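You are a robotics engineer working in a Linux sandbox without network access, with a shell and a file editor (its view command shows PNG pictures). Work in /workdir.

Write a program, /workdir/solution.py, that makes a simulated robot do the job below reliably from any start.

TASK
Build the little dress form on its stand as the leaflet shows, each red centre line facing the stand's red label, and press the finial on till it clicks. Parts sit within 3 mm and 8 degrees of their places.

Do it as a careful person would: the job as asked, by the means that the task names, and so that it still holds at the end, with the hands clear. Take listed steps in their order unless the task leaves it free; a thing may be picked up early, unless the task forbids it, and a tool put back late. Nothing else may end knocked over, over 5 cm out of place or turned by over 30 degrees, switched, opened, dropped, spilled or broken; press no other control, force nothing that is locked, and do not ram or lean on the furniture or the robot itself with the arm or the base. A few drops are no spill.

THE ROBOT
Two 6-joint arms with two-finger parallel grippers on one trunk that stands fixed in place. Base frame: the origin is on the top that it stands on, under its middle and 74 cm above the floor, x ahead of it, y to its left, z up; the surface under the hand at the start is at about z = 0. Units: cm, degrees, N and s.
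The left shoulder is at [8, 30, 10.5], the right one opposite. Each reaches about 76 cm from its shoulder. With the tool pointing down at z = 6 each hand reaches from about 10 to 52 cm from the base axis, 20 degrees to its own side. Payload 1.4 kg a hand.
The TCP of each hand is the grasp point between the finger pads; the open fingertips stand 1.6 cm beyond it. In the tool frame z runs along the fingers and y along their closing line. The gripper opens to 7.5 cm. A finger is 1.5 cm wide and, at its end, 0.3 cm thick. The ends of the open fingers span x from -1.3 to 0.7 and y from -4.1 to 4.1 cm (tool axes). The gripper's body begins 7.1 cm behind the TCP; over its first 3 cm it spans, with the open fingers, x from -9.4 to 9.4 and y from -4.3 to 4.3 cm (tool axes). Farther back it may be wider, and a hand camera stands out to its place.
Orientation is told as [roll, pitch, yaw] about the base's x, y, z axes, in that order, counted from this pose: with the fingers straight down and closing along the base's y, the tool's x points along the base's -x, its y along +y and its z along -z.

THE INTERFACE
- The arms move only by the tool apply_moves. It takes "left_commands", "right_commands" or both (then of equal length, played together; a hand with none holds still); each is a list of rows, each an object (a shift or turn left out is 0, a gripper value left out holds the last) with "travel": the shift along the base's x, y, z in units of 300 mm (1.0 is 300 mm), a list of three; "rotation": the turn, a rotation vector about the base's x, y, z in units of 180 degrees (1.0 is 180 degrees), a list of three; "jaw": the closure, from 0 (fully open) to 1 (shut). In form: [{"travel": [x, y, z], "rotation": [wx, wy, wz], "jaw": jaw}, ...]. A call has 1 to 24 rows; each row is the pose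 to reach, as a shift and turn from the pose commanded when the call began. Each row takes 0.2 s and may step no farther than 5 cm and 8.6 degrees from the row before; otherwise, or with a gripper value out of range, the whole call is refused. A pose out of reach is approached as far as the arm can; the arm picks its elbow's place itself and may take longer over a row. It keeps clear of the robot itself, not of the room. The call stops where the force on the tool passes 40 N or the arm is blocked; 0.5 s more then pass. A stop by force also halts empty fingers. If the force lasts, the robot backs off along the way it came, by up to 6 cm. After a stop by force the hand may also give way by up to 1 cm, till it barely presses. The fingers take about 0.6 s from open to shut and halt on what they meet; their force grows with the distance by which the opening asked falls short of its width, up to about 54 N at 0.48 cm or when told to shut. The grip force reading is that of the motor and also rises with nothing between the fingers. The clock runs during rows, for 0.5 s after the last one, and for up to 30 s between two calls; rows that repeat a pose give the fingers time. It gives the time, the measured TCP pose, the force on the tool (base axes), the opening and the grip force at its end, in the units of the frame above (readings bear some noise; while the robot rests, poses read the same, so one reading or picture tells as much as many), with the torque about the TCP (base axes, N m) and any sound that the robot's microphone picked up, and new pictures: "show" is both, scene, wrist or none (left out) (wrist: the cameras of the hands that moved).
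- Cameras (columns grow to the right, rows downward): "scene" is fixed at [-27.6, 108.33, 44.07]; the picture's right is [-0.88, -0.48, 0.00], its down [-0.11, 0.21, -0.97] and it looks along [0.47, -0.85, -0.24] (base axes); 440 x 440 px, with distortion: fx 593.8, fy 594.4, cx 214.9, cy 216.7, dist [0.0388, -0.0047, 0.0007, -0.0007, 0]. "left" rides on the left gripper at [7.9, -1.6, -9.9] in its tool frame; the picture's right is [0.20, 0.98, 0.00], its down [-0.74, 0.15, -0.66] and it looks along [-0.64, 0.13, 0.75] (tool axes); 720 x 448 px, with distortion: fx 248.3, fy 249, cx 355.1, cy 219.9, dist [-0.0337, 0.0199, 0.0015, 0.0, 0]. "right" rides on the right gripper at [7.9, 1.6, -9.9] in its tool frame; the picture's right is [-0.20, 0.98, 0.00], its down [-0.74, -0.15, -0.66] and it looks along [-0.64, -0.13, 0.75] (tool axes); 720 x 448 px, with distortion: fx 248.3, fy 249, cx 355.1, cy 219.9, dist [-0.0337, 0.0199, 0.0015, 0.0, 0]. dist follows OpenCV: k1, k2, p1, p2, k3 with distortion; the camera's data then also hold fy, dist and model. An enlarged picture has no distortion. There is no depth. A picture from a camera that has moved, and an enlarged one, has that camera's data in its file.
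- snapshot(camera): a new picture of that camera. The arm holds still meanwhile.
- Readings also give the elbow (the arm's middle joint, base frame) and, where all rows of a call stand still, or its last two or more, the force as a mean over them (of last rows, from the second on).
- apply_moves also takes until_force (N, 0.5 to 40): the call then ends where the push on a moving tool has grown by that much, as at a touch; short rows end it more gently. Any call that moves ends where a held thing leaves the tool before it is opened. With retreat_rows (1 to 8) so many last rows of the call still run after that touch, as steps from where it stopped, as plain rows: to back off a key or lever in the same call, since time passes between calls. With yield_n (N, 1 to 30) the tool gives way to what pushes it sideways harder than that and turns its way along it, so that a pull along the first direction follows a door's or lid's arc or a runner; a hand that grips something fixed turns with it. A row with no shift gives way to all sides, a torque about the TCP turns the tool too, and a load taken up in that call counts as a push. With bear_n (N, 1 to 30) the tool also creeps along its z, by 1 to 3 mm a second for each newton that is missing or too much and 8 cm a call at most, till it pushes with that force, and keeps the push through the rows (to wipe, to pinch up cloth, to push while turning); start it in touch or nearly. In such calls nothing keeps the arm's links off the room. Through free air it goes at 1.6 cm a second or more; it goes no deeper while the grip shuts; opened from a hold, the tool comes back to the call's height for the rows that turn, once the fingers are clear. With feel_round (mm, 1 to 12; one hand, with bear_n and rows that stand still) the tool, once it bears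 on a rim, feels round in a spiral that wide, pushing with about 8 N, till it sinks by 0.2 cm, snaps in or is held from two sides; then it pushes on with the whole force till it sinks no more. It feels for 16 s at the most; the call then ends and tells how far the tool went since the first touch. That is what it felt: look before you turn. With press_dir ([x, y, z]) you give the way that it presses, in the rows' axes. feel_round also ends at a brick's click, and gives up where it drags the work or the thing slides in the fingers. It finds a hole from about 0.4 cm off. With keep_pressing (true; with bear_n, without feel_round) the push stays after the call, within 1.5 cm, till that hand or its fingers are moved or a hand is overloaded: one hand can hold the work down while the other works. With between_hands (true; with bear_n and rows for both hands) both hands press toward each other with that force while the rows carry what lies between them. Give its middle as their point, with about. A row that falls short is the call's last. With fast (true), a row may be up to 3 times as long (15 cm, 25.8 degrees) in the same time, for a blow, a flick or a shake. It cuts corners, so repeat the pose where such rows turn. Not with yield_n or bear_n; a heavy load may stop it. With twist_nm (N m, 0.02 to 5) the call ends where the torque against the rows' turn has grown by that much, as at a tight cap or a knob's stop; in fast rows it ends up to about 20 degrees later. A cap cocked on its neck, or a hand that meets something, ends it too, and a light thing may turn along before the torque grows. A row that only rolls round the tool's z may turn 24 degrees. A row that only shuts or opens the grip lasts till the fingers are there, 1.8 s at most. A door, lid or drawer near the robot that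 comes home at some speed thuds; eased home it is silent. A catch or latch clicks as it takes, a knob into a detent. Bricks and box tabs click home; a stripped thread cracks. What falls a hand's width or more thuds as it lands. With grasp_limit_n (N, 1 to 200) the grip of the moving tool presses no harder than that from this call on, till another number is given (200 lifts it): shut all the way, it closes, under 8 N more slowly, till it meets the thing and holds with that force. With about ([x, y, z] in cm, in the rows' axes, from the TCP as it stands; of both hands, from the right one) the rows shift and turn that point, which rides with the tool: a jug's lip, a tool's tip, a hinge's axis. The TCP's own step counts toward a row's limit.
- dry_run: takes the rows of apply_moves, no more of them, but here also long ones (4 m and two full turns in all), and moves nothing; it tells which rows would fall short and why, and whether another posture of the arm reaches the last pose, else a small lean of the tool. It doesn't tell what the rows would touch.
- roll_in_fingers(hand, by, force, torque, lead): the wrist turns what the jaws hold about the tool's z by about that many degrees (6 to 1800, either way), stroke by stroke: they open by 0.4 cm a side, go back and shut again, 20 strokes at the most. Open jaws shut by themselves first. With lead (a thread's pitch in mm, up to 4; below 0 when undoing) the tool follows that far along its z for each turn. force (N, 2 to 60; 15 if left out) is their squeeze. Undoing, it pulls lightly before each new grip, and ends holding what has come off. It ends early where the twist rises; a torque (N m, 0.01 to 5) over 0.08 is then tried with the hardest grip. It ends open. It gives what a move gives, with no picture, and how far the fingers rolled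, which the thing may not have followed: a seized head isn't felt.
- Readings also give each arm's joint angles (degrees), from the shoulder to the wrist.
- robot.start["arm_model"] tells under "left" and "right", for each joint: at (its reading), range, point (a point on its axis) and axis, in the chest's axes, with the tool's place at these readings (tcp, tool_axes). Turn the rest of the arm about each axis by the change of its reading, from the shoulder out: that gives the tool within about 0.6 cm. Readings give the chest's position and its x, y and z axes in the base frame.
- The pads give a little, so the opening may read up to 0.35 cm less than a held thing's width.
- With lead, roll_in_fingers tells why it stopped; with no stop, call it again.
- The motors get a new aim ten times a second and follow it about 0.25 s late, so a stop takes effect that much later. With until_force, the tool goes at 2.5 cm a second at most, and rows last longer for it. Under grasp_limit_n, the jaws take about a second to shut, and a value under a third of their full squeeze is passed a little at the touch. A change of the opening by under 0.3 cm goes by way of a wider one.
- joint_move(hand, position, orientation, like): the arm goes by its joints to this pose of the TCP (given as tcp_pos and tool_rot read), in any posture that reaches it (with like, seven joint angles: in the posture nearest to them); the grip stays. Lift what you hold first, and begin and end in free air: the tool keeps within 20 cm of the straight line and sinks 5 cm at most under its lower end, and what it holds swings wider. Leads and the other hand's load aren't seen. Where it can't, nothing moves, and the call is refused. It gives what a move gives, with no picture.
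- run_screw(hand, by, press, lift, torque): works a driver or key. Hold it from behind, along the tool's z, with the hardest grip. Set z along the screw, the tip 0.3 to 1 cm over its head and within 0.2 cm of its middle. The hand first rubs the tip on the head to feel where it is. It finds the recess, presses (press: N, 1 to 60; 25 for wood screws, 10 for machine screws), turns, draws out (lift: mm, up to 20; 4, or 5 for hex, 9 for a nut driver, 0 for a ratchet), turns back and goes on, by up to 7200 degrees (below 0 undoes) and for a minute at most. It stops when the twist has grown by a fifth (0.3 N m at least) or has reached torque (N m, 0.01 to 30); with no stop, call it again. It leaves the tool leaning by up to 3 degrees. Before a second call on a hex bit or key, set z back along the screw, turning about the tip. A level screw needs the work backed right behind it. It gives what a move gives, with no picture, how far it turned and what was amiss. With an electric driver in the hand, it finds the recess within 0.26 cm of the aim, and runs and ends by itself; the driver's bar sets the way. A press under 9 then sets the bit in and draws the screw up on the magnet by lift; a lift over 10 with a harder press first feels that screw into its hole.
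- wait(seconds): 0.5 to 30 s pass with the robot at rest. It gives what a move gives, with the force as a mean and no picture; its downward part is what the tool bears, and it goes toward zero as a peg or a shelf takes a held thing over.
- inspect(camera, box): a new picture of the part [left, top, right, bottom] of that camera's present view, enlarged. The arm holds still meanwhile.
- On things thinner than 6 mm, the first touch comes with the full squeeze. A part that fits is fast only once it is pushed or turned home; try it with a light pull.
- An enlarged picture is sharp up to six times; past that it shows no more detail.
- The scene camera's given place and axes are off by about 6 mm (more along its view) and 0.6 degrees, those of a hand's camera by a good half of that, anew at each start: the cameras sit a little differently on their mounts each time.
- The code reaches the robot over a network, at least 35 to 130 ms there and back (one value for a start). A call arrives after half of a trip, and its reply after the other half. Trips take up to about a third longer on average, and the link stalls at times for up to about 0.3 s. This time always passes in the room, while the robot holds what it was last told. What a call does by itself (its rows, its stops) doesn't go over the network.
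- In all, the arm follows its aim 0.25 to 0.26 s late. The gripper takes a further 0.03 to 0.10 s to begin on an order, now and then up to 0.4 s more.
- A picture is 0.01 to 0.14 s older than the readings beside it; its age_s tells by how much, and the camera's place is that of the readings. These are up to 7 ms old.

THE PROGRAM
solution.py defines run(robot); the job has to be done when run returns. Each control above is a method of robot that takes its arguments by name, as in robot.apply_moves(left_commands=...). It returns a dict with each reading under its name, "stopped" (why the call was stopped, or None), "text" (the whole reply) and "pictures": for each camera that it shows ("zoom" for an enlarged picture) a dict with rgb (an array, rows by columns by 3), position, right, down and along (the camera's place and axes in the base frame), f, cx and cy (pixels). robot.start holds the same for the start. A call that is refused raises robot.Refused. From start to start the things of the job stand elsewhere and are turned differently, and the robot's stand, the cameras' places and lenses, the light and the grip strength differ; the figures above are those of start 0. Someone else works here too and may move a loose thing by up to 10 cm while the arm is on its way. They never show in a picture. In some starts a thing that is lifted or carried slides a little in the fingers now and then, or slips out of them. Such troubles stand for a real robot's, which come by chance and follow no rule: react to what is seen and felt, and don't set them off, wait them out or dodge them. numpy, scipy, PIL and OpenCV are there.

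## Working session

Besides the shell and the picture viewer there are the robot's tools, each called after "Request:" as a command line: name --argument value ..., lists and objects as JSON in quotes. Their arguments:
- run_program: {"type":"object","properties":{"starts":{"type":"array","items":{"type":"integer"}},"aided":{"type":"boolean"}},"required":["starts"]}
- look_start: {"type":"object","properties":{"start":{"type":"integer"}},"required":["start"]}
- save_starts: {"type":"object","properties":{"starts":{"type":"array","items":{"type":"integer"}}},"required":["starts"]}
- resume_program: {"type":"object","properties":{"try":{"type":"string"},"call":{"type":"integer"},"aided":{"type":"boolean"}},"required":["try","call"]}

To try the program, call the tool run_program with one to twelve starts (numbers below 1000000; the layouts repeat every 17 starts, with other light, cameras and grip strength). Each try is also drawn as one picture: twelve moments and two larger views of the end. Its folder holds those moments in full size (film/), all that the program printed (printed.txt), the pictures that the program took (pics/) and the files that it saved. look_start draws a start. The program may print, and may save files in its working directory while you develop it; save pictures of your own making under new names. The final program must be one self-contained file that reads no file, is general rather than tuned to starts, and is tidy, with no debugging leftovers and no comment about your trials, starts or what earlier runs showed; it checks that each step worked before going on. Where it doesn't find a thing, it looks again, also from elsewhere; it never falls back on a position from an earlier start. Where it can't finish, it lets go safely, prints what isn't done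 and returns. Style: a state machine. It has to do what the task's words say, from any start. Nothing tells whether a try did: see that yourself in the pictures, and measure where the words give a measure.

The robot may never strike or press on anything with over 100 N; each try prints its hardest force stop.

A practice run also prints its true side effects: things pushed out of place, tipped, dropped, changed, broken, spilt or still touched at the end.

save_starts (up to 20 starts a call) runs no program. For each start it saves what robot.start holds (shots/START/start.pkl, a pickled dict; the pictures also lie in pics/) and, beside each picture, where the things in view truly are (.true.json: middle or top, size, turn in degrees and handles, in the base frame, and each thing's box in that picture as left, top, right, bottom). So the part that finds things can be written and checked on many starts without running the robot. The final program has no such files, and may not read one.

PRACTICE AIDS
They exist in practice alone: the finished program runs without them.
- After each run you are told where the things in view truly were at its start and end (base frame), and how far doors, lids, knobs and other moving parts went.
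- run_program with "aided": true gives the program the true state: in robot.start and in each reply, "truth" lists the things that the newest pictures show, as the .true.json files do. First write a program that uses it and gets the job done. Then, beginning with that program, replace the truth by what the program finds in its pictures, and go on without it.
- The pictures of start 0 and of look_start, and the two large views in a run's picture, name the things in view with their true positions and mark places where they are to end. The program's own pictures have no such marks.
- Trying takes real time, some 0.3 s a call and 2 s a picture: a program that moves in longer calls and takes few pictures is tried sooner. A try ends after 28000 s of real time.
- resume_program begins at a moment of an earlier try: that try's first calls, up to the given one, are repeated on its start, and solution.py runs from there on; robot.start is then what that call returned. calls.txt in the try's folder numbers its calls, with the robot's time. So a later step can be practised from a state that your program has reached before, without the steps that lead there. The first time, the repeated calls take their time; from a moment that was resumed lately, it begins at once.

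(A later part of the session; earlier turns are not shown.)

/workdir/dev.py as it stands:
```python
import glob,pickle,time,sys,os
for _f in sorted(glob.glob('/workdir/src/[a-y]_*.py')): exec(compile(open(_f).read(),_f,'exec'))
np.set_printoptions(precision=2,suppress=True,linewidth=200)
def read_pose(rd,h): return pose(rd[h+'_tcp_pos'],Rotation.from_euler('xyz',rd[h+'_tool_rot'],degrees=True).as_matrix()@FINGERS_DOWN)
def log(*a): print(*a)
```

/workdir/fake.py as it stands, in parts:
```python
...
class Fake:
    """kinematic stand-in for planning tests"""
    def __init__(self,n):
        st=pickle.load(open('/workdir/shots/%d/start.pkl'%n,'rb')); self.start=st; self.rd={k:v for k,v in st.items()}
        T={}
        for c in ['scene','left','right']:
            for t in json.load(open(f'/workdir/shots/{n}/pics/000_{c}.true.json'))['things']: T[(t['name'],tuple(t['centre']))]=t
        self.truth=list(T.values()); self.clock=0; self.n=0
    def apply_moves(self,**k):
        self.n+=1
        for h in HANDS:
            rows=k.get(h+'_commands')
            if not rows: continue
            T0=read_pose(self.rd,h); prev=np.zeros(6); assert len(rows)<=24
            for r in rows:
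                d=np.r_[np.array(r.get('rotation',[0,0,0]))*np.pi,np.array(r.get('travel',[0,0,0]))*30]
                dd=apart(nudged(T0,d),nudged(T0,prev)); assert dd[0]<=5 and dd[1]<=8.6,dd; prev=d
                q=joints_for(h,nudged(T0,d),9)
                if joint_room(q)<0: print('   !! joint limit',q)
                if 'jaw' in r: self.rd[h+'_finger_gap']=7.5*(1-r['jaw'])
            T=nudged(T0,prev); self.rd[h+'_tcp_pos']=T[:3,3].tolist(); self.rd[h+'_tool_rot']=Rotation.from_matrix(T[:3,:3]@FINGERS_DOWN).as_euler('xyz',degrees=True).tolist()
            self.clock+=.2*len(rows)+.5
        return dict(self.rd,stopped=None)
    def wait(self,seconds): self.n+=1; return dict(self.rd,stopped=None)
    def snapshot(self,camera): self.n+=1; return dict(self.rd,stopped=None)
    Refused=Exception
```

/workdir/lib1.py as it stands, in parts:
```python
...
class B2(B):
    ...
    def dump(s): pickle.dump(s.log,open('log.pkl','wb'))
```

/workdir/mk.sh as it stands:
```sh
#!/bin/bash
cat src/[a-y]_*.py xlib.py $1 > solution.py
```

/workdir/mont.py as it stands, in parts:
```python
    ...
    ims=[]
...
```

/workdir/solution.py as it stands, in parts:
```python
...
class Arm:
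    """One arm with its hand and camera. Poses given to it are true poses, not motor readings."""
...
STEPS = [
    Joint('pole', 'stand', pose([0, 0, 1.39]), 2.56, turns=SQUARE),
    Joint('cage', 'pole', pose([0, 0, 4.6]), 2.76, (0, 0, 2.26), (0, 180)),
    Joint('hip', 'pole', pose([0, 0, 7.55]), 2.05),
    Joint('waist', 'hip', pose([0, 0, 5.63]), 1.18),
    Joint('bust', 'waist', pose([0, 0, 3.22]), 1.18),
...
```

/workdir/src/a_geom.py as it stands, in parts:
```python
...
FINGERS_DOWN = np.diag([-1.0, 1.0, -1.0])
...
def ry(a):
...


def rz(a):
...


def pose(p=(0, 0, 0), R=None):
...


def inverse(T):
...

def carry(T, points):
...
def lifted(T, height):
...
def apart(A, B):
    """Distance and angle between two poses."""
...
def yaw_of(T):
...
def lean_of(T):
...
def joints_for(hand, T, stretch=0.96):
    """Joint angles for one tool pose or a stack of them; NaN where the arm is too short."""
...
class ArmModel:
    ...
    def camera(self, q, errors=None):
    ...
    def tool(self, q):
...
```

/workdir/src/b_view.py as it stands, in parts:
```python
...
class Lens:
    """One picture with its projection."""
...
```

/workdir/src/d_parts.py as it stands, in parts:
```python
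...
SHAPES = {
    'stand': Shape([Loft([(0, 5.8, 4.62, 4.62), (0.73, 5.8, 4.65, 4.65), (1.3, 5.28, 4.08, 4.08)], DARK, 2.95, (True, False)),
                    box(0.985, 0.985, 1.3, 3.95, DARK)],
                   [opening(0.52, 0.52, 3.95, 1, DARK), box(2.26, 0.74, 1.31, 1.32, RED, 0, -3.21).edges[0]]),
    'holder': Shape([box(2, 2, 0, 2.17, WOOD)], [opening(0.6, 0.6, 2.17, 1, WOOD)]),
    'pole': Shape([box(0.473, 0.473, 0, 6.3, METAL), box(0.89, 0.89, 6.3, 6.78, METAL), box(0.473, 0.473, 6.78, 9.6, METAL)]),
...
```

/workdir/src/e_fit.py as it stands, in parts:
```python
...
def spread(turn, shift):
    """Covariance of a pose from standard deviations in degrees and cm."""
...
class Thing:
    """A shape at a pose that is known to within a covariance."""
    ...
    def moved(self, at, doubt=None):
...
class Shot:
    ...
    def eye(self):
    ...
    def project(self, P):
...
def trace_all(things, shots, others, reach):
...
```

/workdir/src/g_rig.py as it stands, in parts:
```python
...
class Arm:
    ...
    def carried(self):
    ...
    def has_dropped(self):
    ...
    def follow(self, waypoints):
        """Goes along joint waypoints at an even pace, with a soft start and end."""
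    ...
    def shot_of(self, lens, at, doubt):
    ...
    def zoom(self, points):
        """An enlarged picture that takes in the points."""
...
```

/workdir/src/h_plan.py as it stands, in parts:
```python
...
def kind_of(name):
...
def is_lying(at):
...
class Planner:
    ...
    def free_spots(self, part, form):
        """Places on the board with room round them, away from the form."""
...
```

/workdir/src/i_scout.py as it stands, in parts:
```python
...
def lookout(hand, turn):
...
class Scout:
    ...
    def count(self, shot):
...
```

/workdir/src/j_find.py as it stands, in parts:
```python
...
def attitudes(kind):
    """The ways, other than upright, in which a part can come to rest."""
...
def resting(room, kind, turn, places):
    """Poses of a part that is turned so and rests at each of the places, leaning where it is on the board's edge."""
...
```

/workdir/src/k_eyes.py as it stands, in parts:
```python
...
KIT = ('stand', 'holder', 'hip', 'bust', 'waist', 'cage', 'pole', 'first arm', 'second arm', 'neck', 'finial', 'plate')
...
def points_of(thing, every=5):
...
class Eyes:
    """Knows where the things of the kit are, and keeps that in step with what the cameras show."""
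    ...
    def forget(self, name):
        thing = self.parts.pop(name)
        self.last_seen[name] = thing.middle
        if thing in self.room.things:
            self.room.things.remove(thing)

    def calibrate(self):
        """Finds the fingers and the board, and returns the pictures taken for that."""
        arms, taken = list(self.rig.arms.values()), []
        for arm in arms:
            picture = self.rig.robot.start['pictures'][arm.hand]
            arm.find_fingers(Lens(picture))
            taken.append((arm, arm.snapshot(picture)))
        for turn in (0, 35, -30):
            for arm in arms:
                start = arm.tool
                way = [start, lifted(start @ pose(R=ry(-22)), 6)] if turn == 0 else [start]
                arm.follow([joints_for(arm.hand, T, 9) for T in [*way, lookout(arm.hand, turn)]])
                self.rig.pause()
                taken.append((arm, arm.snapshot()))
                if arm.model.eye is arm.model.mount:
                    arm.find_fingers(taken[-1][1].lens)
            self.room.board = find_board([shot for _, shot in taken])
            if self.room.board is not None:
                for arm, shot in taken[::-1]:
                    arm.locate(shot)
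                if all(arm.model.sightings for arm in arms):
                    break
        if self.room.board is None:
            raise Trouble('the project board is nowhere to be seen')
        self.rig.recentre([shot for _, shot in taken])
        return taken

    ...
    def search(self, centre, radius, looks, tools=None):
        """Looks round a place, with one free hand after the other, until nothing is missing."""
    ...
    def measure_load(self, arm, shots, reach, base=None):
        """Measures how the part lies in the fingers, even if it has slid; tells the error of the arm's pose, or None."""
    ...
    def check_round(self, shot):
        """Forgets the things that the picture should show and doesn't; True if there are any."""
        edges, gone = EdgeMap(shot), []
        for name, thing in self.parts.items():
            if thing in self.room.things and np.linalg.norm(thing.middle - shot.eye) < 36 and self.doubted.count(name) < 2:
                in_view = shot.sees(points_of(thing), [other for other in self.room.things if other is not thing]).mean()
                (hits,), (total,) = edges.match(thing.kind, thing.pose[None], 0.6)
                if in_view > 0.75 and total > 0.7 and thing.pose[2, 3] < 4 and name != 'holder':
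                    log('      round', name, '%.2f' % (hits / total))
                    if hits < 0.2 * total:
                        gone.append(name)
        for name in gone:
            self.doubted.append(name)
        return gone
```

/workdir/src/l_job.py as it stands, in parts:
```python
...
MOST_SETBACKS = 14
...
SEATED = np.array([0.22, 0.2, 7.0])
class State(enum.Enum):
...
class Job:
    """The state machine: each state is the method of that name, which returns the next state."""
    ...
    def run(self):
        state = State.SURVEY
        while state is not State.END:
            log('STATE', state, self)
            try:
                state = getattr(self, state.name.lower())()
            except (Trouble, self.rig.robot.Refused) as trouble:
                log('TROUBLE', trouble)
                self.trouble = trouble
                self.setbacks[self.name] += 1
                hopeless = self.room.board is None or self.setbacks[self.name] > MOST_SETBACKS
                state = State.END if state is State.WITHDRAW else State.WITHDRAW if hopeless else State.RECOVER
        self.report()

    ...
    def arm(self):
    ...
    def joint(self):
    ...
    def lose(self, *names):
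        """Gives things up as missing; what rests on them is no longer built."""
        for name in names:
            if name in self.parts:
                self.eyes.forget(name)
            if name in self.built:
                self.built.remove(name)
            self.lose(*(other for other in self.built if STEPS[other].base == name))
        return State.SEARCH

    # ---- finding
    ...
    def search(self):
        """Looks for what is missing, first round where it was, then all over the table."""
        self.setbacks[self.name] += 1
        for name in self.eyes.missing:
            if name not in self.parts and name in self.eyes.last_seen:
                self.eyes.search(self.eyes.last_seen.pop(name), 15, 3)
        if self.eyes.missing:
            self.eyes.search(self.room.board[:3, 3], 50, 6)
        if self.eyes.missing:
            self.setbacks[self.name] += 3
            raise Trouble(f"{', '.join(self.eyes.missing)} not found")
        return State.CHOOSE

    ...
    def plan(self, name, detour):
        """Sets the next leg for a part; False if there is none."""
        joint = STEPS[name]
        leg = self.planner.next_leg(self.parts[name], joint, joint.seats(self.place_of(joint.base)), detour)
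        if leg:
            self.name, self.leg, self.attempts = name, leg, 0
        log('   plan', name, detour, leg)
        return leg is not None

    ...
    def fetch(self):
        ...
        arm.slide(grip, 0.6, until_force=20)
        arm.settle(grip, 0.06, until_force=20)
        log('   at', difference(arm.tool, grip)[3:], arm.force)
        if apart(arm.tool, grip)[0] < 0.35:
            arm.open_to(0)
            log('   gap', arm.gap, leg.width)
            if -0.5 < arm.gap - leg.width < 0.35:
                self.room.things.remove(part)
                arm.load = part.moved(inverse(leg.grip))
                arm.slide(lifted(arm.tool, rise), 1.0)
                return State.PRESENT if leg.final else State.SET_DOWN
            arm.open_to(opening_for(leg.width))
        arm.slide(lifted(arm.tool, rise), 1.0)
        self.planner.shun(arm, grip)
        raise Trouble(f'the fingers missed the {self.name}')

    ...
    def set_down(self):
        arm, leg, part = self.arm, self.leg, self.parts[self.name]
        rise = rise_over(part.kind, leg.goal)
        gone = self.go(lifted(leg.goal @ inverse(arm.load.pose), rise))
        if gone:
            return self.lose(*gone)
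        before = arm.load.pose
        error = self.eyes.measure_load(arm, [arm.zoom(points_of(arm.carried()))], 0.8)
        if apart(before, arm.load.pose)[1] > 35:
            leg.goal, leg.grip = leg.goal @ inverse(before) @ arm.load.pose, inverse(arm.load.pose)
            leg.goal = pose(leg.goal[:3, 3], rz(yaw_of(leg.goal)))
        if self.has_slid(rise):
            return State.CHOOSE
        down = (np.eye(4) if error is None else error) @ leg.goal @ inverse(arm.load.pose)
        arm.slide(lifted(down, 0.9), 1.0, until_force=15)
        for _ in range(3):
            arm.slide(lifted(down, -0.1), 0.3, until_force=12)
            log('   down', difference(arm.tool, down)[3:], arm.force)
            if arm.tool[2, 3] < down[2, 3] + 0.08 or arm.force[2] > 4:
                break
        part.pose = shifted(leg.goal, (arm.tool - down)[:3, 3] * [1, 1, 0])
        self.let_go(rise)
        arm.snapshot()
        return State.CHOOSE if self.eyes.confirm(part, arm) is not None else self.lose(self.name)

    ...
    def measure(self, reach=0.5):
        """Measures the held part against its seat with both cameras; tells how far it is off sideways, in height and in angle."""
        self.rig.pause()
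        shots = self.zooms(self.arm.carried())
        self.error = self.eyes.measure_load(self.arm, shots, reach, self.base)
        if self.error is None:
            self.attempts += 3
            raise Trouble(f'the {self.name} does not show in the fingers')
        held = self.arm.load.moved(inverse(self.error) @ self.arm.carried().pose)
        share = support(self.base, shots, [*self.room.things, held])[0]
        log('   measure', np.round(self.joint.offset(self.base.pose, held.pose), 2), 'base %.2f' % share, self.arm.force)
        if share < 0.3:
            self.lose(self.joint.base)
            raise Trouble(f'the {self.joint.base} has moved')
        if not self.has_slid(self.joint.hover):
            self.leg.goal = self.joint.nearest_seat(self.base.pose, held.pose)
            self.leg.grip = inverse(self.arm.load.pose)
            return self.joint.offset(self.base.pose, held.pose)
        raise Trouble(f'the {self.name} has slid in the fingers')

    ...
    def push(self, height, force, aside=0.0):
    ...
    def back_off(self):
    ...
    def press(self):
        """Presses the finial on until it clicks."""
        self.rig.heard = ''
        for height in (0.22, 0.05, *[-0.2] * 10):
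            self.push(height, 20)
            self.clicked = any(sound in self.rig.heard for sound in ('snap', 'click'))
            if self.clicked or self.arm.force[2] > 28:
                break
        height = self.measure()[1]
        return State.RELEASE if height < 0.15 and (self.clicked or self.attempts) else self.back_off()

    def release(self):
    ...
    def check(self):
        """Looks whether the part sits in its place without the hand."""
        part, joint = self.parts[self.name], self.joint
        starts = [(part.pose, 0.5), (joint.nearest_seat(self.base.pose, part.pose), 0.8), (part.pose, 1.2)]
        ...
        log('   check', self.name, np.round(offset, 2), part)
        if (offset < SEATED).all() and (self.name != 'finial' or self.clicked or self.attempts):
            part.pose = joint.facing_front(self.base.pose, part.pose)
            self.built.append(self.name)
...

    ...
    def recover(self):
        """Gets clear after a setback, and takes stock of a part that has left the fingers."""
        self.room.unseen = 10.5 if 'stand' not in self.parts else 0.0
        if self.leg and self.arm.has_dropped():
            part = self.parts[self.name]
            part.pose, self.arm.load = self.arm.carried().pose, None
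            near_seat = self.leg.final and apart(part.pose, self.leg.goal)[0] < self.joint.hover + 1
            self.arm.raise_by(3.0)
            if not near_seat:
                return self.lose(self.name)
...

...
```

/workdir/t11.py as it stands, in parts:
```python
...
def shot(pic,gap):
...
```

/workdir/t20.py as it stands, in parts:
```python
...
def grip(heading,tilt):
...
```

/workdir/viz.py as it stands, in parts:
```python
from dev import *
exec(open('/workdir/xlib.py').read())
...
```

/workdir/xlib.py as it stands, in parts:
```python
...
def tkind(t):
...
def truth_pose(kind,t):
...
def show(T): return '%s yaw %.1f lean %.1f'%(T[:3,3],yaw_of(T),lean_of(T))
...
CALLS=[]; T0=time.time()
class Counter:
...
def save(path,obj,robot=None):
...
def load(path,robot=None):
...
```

```bash
cd /workdir && python3 - <<'EOF'
p='src/l_job.py'; s=open(p).read()
def rep(a,b,n=1):
    global s
    assert s.count(a)>=1,a
    s=s.replace(a,b)
rep("""                hopeless = self.room.board is None or self.setbacks[self.name] > MOST_SETBACKS
""","""                hopeless = self.room.board is None or self.setbacks[self.name] > MOST_SETBACKS + 3
""")
rep('''        """Gives things up as missing; what rests on them is no longer built."""
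        for name in names:
            if name in self.parts:
                self.eyes.forget(name)
            if name in self.built:
                self.built.remove(name)
            self.lose(*(other for other in self.built if STEPS[other].base == name))
        return State.SEARCH
''','''        for name in names:
            self.eyes.forget(name)
        self.built = [name for name in self.built if name not in names]
        return State.SEARCH
''')
rep('''        for name in self.eyes.missing:
            if name not in self.parts and name in self.eyes.last_seen:
                self.eyes.search(self.eyes.last_seen.pop(name), 15, 3)
        if self.eyes.missing:
            self.eyes.search(self.room.board[:3, 3], 50, 6)
''','''        missing = self.eyes.missing
        for name in missing:
            if name not in self.parts and name in self.eyes.last_seen:
                self.eyes.search(self.eyes.last_seen[name].middle, 15, 3)
        if self.eyes.missing:
            self.eyes.search(self.room.board[:3, 3], 50, 6)
        if self.built and 'stand' in missing and 'stand' in self.parts:
            move = self.parts['stand'].pose @ inverse(self.eyes.last_seen['stand'].pose)
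            for name in self.built:
                self.parts[name].pose = move @ self.parts[name].pose
''')
rep("self.name, self.leg, self.attempts = name, leg, 0","self.name, self.leg = name, leg")
rep("""                arm.load = part.moved(inverse(leg.grip))
""","""                arm.load, self.attempts = part.moved(inverse(leg.grip)), 0
""")
rep('''        before = arm.load.pose
        error = self.eyes.measure_load(arm, [arm.zoom(points_of(arm.carried()))], 0.8)
        if apart(before, arm.load.pose)[1] > 35:
            leg.goal, leg.grip = leg.goal @ inverse(before) @ arm.load.pose, inverse(arm.load.pose)
            leg.goal = pose(leg.goal[:3, 3], rz(yaw_of(leg.goal)))
''','''        error = self.eyes.measure_load(arm, [arm.zoom(points_of(arm.carried()))], 0.8)
''')
rep('''            self.lose(self.joint.base)
            raise''','''            self.lose('stand' if self.setbacks[self.name] < 6 else self.joint.base)
            raise''')
rep('''        height = self.measure()[1]
        return State.RELEASE if height < 0.15 and (self.clicked or self.attempts) else self.back_off()
''','''        return State.RELEASE if self.clicked or self.measure()[1] < 0.1 else self.back_off()
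''')
rep("""        if (offset < SEATED).all() and (self.name != 'finial' or self.clicked or self.attempts):
""","""        if (offset < SEATED).all() or self.name == 'finial' and self.clicked:
""")
rep("""        self.room.unseen = 10.5 if 'stand' not in self.parts else 0.0
""","")
rep('''        if self.room.board is not None:
            if self.leg and self.arm.load and not self.arm.has_dropped() and self.plan(self.name, -np.inf):
                self.set_down()
''','''        if self.leg and self.arm.has_dropped():
            self.arm.load = None
        if self.room.board is not None:
            if self.leg and self.arm.load and self.plan(self.name, -np.inf):
                self.set_down()
''')
open(p,'w').write(s)
p='src/k_eyes.py'; s=open(p).read()
rep('''        thing = self.parts.pop(name)
        self.last_seen[name] = thing.middle
''','''        self.last_seen[name] = thing = self.parts.pop(name)
''')
rep('''"""Forgets the things that the picture should show and doesn't; True if there are any."""''','''"""The names of the things that the picture should show and doesn't."""''')
rep('''        for name in gone:
            self.doubted.append(name)
''','''        self.doubted += gone
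''')
open(p,'w').write(s)
EOF
cat >> xlib.py <<'EOF'
JOB=[None]; NPIC=[0]; PICS=True
def true_of(thing):
    rd=JOB[0].rig.readings if JOB[0] else {}
    c=[t for t in rd.get('truth') or [] if tkind(t)==thing.kind]; b=TRUEBOARD
    if not c or not b: return ''
    T=pose(b[0])@inverse(JOB[0].room.board)@thing.pose; P=carry(T,thing.shape.skin); m=(P.max(0)+P.min(0))/2 if is_lying(T) else carry(T,thing.shape.middle)
    t=min(c,key=lambda t:np.linalg.norm(t['centre']-m))
    return ' TRUE d%s yaw %.0f tilt %.0f'%(m-t['centre'],t['yaw'],t['tilt'])+' (own yaw %.0f)'%yaw_of(T)
TRUEBOARD=[]
def overlay(shot,things,others=()):
    im=np.ascontiguousarray(shot.lens.rgb[...,::-1])
    for tr in trace_all(things,[shot],others,0.1):
        for u,s in zip(shot.project(tr.P),tr.support()):
            cv2.circle(im,(int(u[0]*16),int(u[1]*16)),14,(0,255,0) if s>.4 else (255,0,255),-1,cv2.LINE_AA,4)
    return im
def fmt(x):
    if isinstance(x,Thing): return x.kind+' '+show(x.pose)+true_of(x)
    if isinstance(x,Leg): return '%s grip yaw %.0f tilt %.0f w %.1f %s %s'%(x.arm.hand,yaw_of(x.grip@pose(R=FINGERS_DOWN)),180-lean_of(x.grip),x.width,'FINAL' if x.final else 'stage',show(x.goal))
    return str(x)
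def log(tag,*a):
    job=JOB[0]
    if tag=='STATE':
        job=JOB[0]=a[1]; r=job.rig.robot
        if not TRUEBOARD: TRUEBOARD.extend([t['centre'][:2]+[0] for t in r.start.get('truth') or [] if 'board' in t['name']][:1])
        print('==',a[0].name,job.name,'call',r.n,'clock',job.rig.readings.get('clock'),'real %.0f cpu %.0f'%(time.time()-T0,time.process_time()),flush=True)
        if PICS and a[0].name in ('CHOOSE','SEARCH','RECOVER','AUDIT'): save('state_%04d_%s.pkl'%(r.n,a[0].name),job,r)
    elif tag.strip()=='refit':
        kind,s,trial,shots,others=a; NPIC[0]+=1; n=job.rig.robot.n if job else 0
        print(tag,s,'#%d'%n,fmt(trial[0]))
        if PICS:
            cv2.imwrite('fit_%04d_%s.jpg'%(n,kind),np.hstack([overlay(z,trial,others) for z in shots[:3]]),[cv2.IMWRITE_JPEG_QUALITY,80])
    else: print(tag,*map(fmt,a))
EOF
cat > e7.py <<'EOF'
_identify=Eyes.identify
def identify(self,finder):
    r=self.rig.robot; save('finder_%04d.pkl'%r.n,(self,[m.shot for m in finder.maps],finder.cells),r); _identify(self,finder)
Eyes.identify=identify
def run(robot):
    robot=Counter(robot)
    try: Job(robot).run()
    finally: pickle.dump(CALLS,open('calls.pkl','wb'))
EOF
cat > t25.py <<'EOF'
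# offline run of the state machine with ideal perception
from fake import *
exec(open('xlib.py').read()); PICS=False
VERBOSE=os.environ.get('V')
_log=log
def log(tag,*a):
    if tag=='STATE': JOB[0]=a[1]
    if VERBOSE: _log(tag,*a)
    elif tag=='TROUBLE': print('   TROUBLE',a[0])
    elif tag.strip()=='plan': print('  ',a[0],a[1],fmt(a[2]),'%.1f'%time.process_time())
    elif 'viewpoint' in tag: print(tag,*a)
LYING={}
if os.path.exists('lying.pkl'): LYING=pickle.load(open('lying.pkl','rb'))
def survey(self):
    room=self.room; T=self.rig.robot.truth
    room.board=pose([t['centre'][:2]+[0] for t in T if 'board' in t['name']][0]); th=[]
    for t in T:
        k=tkind(t)
        if k:
            at=truth_pose(k,t)
            if t['tilt']>45: at=LYING.get(N%17,resting(room,k,rz(t['yaw'])@attitudes(k)[0],np.array([t['centre']]))[0])
            th.append(Thing(k,SHAPES[k],at))
        if k=='pole': th.append(Thing('holder',SHAPES['holder'],truth_pose(k,t)))
    th.sort(key=lambda t:t.pose[1,3]); room.things=list(th)
    for name in KIT:
        c=[t for t in th if t.kind==kind_of(name)]
        if c: th.remove(c[0])
        else: c=[Thing(kind_of(name),SHAPES[kind_of(name)],np.eye(4))]; c[0].pose=pose(self.planner.free_spots(c[0],room.board[:3,3])[0]); room.things+=c; print('   invented',name)
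        self.parts[name]=c[0]
    room.unseen=0
    for h,a in self.rig.arms.items():
        a.anchor=a.shot_of(Lens(self.rig.robot.start['pictures'][h]),a.model.camera(a.motors),spread(1,1)); a.follow([joints_for(h,x,9) for x in (a.tool,lifted(a.tool@pose(R=ry(-22)),6),lookout(h,0))])
    HOOK(self)
    return State.CHOOSE
HOOK=lambda job:None
Job.survey=survey
Arm.snapshot=lambda self:None
Arm.zoom=lambda self,p:None
Eyes.check_round=lambda self,s:[]
Eyes.confirm=lambda self,t,a:np.eye(4)
Eyes.measure_load=lambda self,*a:np.eye(4)
def refit(self,part,shots,starts,*a): part.pose=starts[1][0]; return 1
Eyes.refit=refit
support=lambda *a:(1,100)
_open=Arm.open_to
Arm.open_to=lambda self,g:_open(self,g or JOB[0].leg.width)
def press(self): self.push(0,10); self.clicked=True; return State.RELEASE
Job.press=press
Job.seat=lambda self:(self.push(0,10),State.RELEASE)[1]
def play(n):
    global N; N=n
    print('--- layout',n); t0=time.process_time(); robot=Fake(n); job=Job(robot); job.run(); print('   legs',job.legs,'clock %.0f calls %d cpu %.0f'%(robot.clock,robot.n,time.process_time()-t0)); return job
if __name__=='__main__':
    for n in map(int,sys.argv[1:]): play(n)
EOF
time python3 t25.py 3 2>&1 | tail -50
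```

```text
STATE State.FETCH <dev.Job object at 0x7f0fc6a1c2f0>
   at [-0.  0.  0.] [-0.5  0.6  0.2]
TROUBLE 'NoneType' object has no attribute 'leg'
STATE State.RECOVER <dev.Job object at 0x7f0fc6a1c2f0>
STATE State.CHOOSE <dev.Job object at 0x7f0fc6a1c2f0>
   plan second arm -inf <dev.Leg object at 0x7f0fc6f27850>
STATE State.FETCH <dev.Job object at 0x7f0fc6a1c2f0>
   at [-0.  0.  0.] [-0.5  0.6  0.2]
TROUBLE 'NoneType' object has no attribute 'leg'
STATE State.RECOVER <dev.Job object at 0x7f0fc6a1c2f0>
STATE State.CHOOSE <dev.Job object at 0x7f0fc6a1c2f0>
   plan second arm -inf <dev.Leg object at 0x7f0fc6f25f50>
STATE State.FETCH <dev.Job object at 0x7f0fc6a1c2f0>
   at [-0.  0.  0.] [-0.5  0.6  0.2]
TROUBLE 'NoneType' object has no attribute 'leg'
STATE State.RECOVER <dev.Job object at 0x7f0fc6a1c2f0>
STATE State.CHOOSE <dev.Job object at 0x7f0fc6a1c2f0>
   plan second arm -inf <dev.Leg object at 0x7f0fc6f2b890>
STATE State.FETCH <dev.Job object at 0x7f0fc6a1c2f0>
   at [-0.  0.  0.] [-0.5  0.6  0.2]
TROUBLE 'NoneType' object has no attribute 'leg'
STATE State.RECOVER <dev.Job object at 0x7f0fc6a1c2f0>
STATE State.CHOOSE <dev.Job object at 0x7f0fc6a1c2f0>
   plan second arm -inf <dev.Leg object at 0x7f0fc6f2b7a0>
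STATE State.FETCH <dev.Job object at 0x7f0fc6a1c2f0>
   at [-0.  0.  0.] [-0.5  0.6  0.2]
TROUBLE 'NoneType' object has no attribute 'leg'
STATE State.RECOVER <dev.Job object at 0x7f0fc6a1c2f0>
STATE State.CHOOSE <dev.Job object at 0x7f0fc6a1c2f0>
   plan second arm -inf <dev.Leg object at 0x7f0fc6a26c10>
STATE State.FETCH <dev.Job object at 0x7f0fc6a1c2f0>
   at [-0.  0.  0.] [-0.5  0.6  0.2]
TROUBLE 'NoneType' object has no attribute 'leg'
STATE State.RECOVER <dev.Job object at 0x7f0fc6a1c2f0>
STATE State.CHOOSE <dev.Job object at 0x7f0fc6a1c2f0>
   plan second arm -inf <dev.Leg object at 0x7f0fc6a26dd0>
STATE State.FETCH <dev.Job object at 0x7f0fc6a1c2f0>
   at [-0.  0.  0.] [-0.5  0.6  0.2]
TROUBLE 'NoneType' object has no attribute 'leg'
STATE State.RECOVER <dev.Job object at 0x7f0fc6a1c2f0>
STATE State.CHOOSE <dev.Job object at 0x7f0fc6a1c2f0>
   plan second arm -inf <dev.Leg object at 0x7f0fc6f6fa00>
STATE State.FETCH <dev.Job object at 0x7f0fc6a1c2f0>
   at [-0.  0.  0.] [-0.5  0.6  0.2]
TROUBLE 'NoneType' object has no attribute 'leg'
STATE State.RECOVER <dev.Job object at 0x7f0fc6a1c2f0>
STATE State.CHOOSE <dev.Job object at 0x7f0fc6a1c2f0>
STATE State.WITHDRAW <dev.Job object at 0x7f0fc6a1c2f0>
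Not done: pole, cage, hip, waist, bust, first arm, second arm, neck, plate, finial not in place ('NoneType' object has no attribute 'leg').
   legs 16 clock 104 calls 94 cpu 25
real	0m26.052s
user	0m24.457s
sys	0m1.120s
```

```bash
cd /workdir && sed -i "s/^from dev import \*/exec(open('\/workdir\/dev.py').read())/" fake.py viz.py && sed -i "s/^from fake import \*/exec(open('\/workdir\/fake.py').read())/" t25.py && sed -i "s/Refused=Exception/class Refused(Exception): pass/" fake.py && time python3 t25.py 3 2>&1 | tail -50
```

```text
--- layout 3
   second arm -inf left grip yaw 0 tilt 10 w 2.7 stage [21.6 28.   0.6] yaw 60.0 lean 0.0 1.1
   plate -inf right grip yaw 135 tilt 10 w 3.0 stage [ 21.6 -22.    0.6] yaw 0.0 lean 0.0 1.6
   pole 4 left grip yaw 90 tilt 15 w 0.9 FINAL [31.6   8.    1.99] yaw -90.0 lean 0.0 2.3
   cage 4 left grip yaw 0 tilt 10 w 5.4 stage [26.6 38.   0.6] yaw 40.0 lean 0.0 3.4
   cage 99 left grip yaw 0 tilt 20 w 5.4 FINAL [31.6   8.    6.59] yaw -90.0 lean 0.0 4.2
   hip 4 right grip yaw 180 tilt 35 w 1.2 FINAL [31.6   8.    9.57] yaw -90.0 lean 0.0 8.0
   waist 4 left grip yaw 90 tilt 35 w 2.4 FINAL [31.6  8.  15.2] yaw -90.0 lean 0.0 10.5
   bust 4 left grip yaw 90 tilt 50 w 1.3 FINAL [31.6   8.   18.42] yaw -90.0 lean 0.0 11.9
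   first arm 4 right grip yaw 0 tilt 5 w 2.7 stage [ 21.6 -12.    0.6] yaw -60.0 lean 0.0 13.7
   first arm 99 right grip yaw 180 tilt 40 w 2.7 FINAL [31.6   1.63 17.79] yaw -90.0 lean 0.0 14.7
   second arm 4 left grip yaw 0 tilt 5 w 2.7 stage [36.6 38.   0.6] yaw 120.0 lean 0.0 16.8
   second arm 99 left grip yaw -167 tilt 45 w 2.6 FINAL [31.6  14.37 17.79] yaw 90.0 lean 0.0 17.9
   neck 4 left grip yaw 60 tilt 10 w 2.7 stage [31.6 33.   0.6] yaw -40.0 lean 0.0 20.3
   neck 99 left grip yaw 45 tilt 40 w 2.6 FINAL [31.6   8.   25.67] yaw -90.0 lean 0.0 22.8
   plate 4 left grip yaw -75 tilt 45 w 3.0 FINAL [31.6   8.   28.08] yaw 30.0 lean 0.0 24.4
   finial 4 right grip yaw -15 tilt 50 w 2.2 FINAL [31.6   8.   28.88] yaw 75.0 lean 0.0 27.3
The form is built and the finial has clicked.
   legs 17 clock 505 calls 342 cpu 30
real	0m31.085s
user	0m29.495s
sys	0m1.022s
```

```bash
cd /workdir && ./mk.sh e7.py && (OMP_NUM_THREADS=1 OPENBLAS_NUM_THREADS=1 nohup python3 -u t25.py 0 1 2 4 5 6 7 8 9 10 11 12 13 14 15 16 > off1.txt 2>&1 &)
```

```text
(no output)
```

Request:
run_program --starts '[20]' --aided true

```text
start 20: the program ran to its end; ended at 279 s after 162 calls; force stops 0; side effects: none; picture: runs/017_start20/film.png
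truly, at the start (base frame, cm): square form pole middle [45.6, 21.0, 5.4], turned -90.0 degrees; skirt cage middle [18.7, 39.1, 2.1], turned 54.0 degrees; hip section middle [49.1, -18.9, 4.0], turned 121.0 degrees; waist section middle [32.0, 26.5, 2.8], turned -129.0 degrees; bust section middle [40.6, 35.7, 4.8], turned -89.0 degrees; neck section middle [48.8, 11.7, 2.5], turned 19.0 degrees; form arm middle [27.0, -29.8, 3.6], turned 24.0 degrees; form arm middle [35.4, 17.4, 4.2], turned -65.0 degrees; neck plate middle [41.1, -2.2, 1.0], turned -103.0 degrees; wooden finial middle [39.0, -8.3, 2.1], turned 45.0 degrees; blue project board middle [35.6, 8.0, 1.4], turned -90.0 degrees; small form stand middle [31.6, 8.0, 2.6], turned -90.0 degrees; dress form leaflet middle [65.4, 8.0, 13.3], turned -90.0 degrees
truly, at the end (base frame, cm): square form pole middle [31.6, 8.0, 6.8], turned -179.0 degrees; skirt cage middle [18.7, 39.1, 2.1], turned 54.0 degrees; hip section middle [49.1, -18.9, 4.0], turned 121.0 degrees; waist section middle [32.0, 26.5, 2.8], turned -129.0 degrees; bust section middle [40.6, 35.7, 4.8], turned -89.0 degrees; neck section middle [48.8, 11.7, 2.5], turned 19.0 degrees; form arm middle [27.0, -29.8, 3.6], turned 24.0 degrees; form arm middle [31.2, -22.2, 4.2], turned 18.0 degrees; neck plate middle [33.4, -6.9, 1.0], turned -104.0 degrees; wooden finial middle [39.0, -8.3, 2.1], turned 45.0 degrees
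2.7 stage [ 31.58 -21.38   0.6 ] yaw 20.0 lean 0.0
== FETCH second arm call 129 clock 229.5 real 318 cpu 35
      round pole 0.63
      round second arm 0.98
      round finial 0.95
      round plate 0.87
      refit 0.90 #135 arm [20.98 -1.72  0.55] yaw 39.8 lean 0.1 TRUE d[ 0.06  0.07 -0.05] yaw 38 tilt 0 (own yaw 38)
   at [ 0.01  0.03 -0.04] [ 1.   0.8 -0.4]
   gap 2.48 2.7011543194931753
== SET_DOWN second arm call 142 clock 250.8 real 337 cpu 35
      round first arm 0.96
      round finial 0.90
      round plate 0.81
      refit 0.94 #146 arm [ 31.39 -21.52   6.69] yaw 19.6 lean 0.6 TRUE d[ 0.09  0.11 -0.01] yaw 18 tilt 1 (own yaw 18)
   slid 0.14 0.9
   down [-0.    0.01 -0.  ] [-1.1 -0.6  0.1]
      refit 0.91 #153 arm [ 31.61 -21.4    0.55] yaw 19.5 lean 0.2 TRUE d[ 0.11  0.08 -0.05] yaw 18 tilt 0 (own yaw 18)
== CHOOSE second arm call 153 clock 264.8 real 355 cpu 36
   plan cage 4 None
TROUBLE there is no way to take the cage
== RECOVER second arm call 153 clock 264.8 real 355 cpu 36
== CHOOSE second arm call 154 clock 266.5 real 356 cpu 36
   plan cage 4 None
TROUBLE there is no way to take the cage
== RECOVER second arm call 154 clock 266.5 real 357 cpu 36
== CHOOSE second arm call 155 clock 267.8 real 358 cpu 36
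   plan cage 4 None
TROUBLE there is no way to take the cage
== RECOVER second arm call 155 clock 267.8 real 358 cpu 37
== CHOOSE second arm call 156 clock 269.1 real 359 cpu 37
   plan cage 4 None
TROUBLE there is no way to take the cage
== RECOVER second arm call 156 clock 269.1 real 359 cpu 37
== CHOOSE second arm call 157 clock 270.4 real 360 cpu 37
   plan cage 4 None
TROUBLE there is no way to take the cage
== RECOVER second arm call 157 clock 270.4 real 360 cpu 37
== CHOOSE second arm call 158 clock 271.7 real 361 cpu 37
   plan cage 4 None
TROUBLE there is no way to take the cage
== RECOVER second arm call 158 clock 271.7 real 362 cpu 37
== CHOOSE second arm call 159 clock 273.1 real 362 cpu 37
   plan cage 4 None
TROUBLE there is no way to take the cage
== RECOVER second arm call 159 clock 273.1 real 363 cpu 37
== CHOOSE second arm call 160 clock 274.5 real 364 cpu 37
   plan cage 4 None
TROUBLE there is no way to take the cage
== RECOVER second arm call 160 clock 274.5 real 364 cpu 38
== CHOOSE second arm call 161 clock 275.8 real 365 cpu 38
== WITHDRAW second arm call 161 clock 275.8 real 365 cpu 38
Not done: cage, hip, waist, bust, first arm, second arm, neck, plate, finial not in place (there is no way to take the cage).
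```

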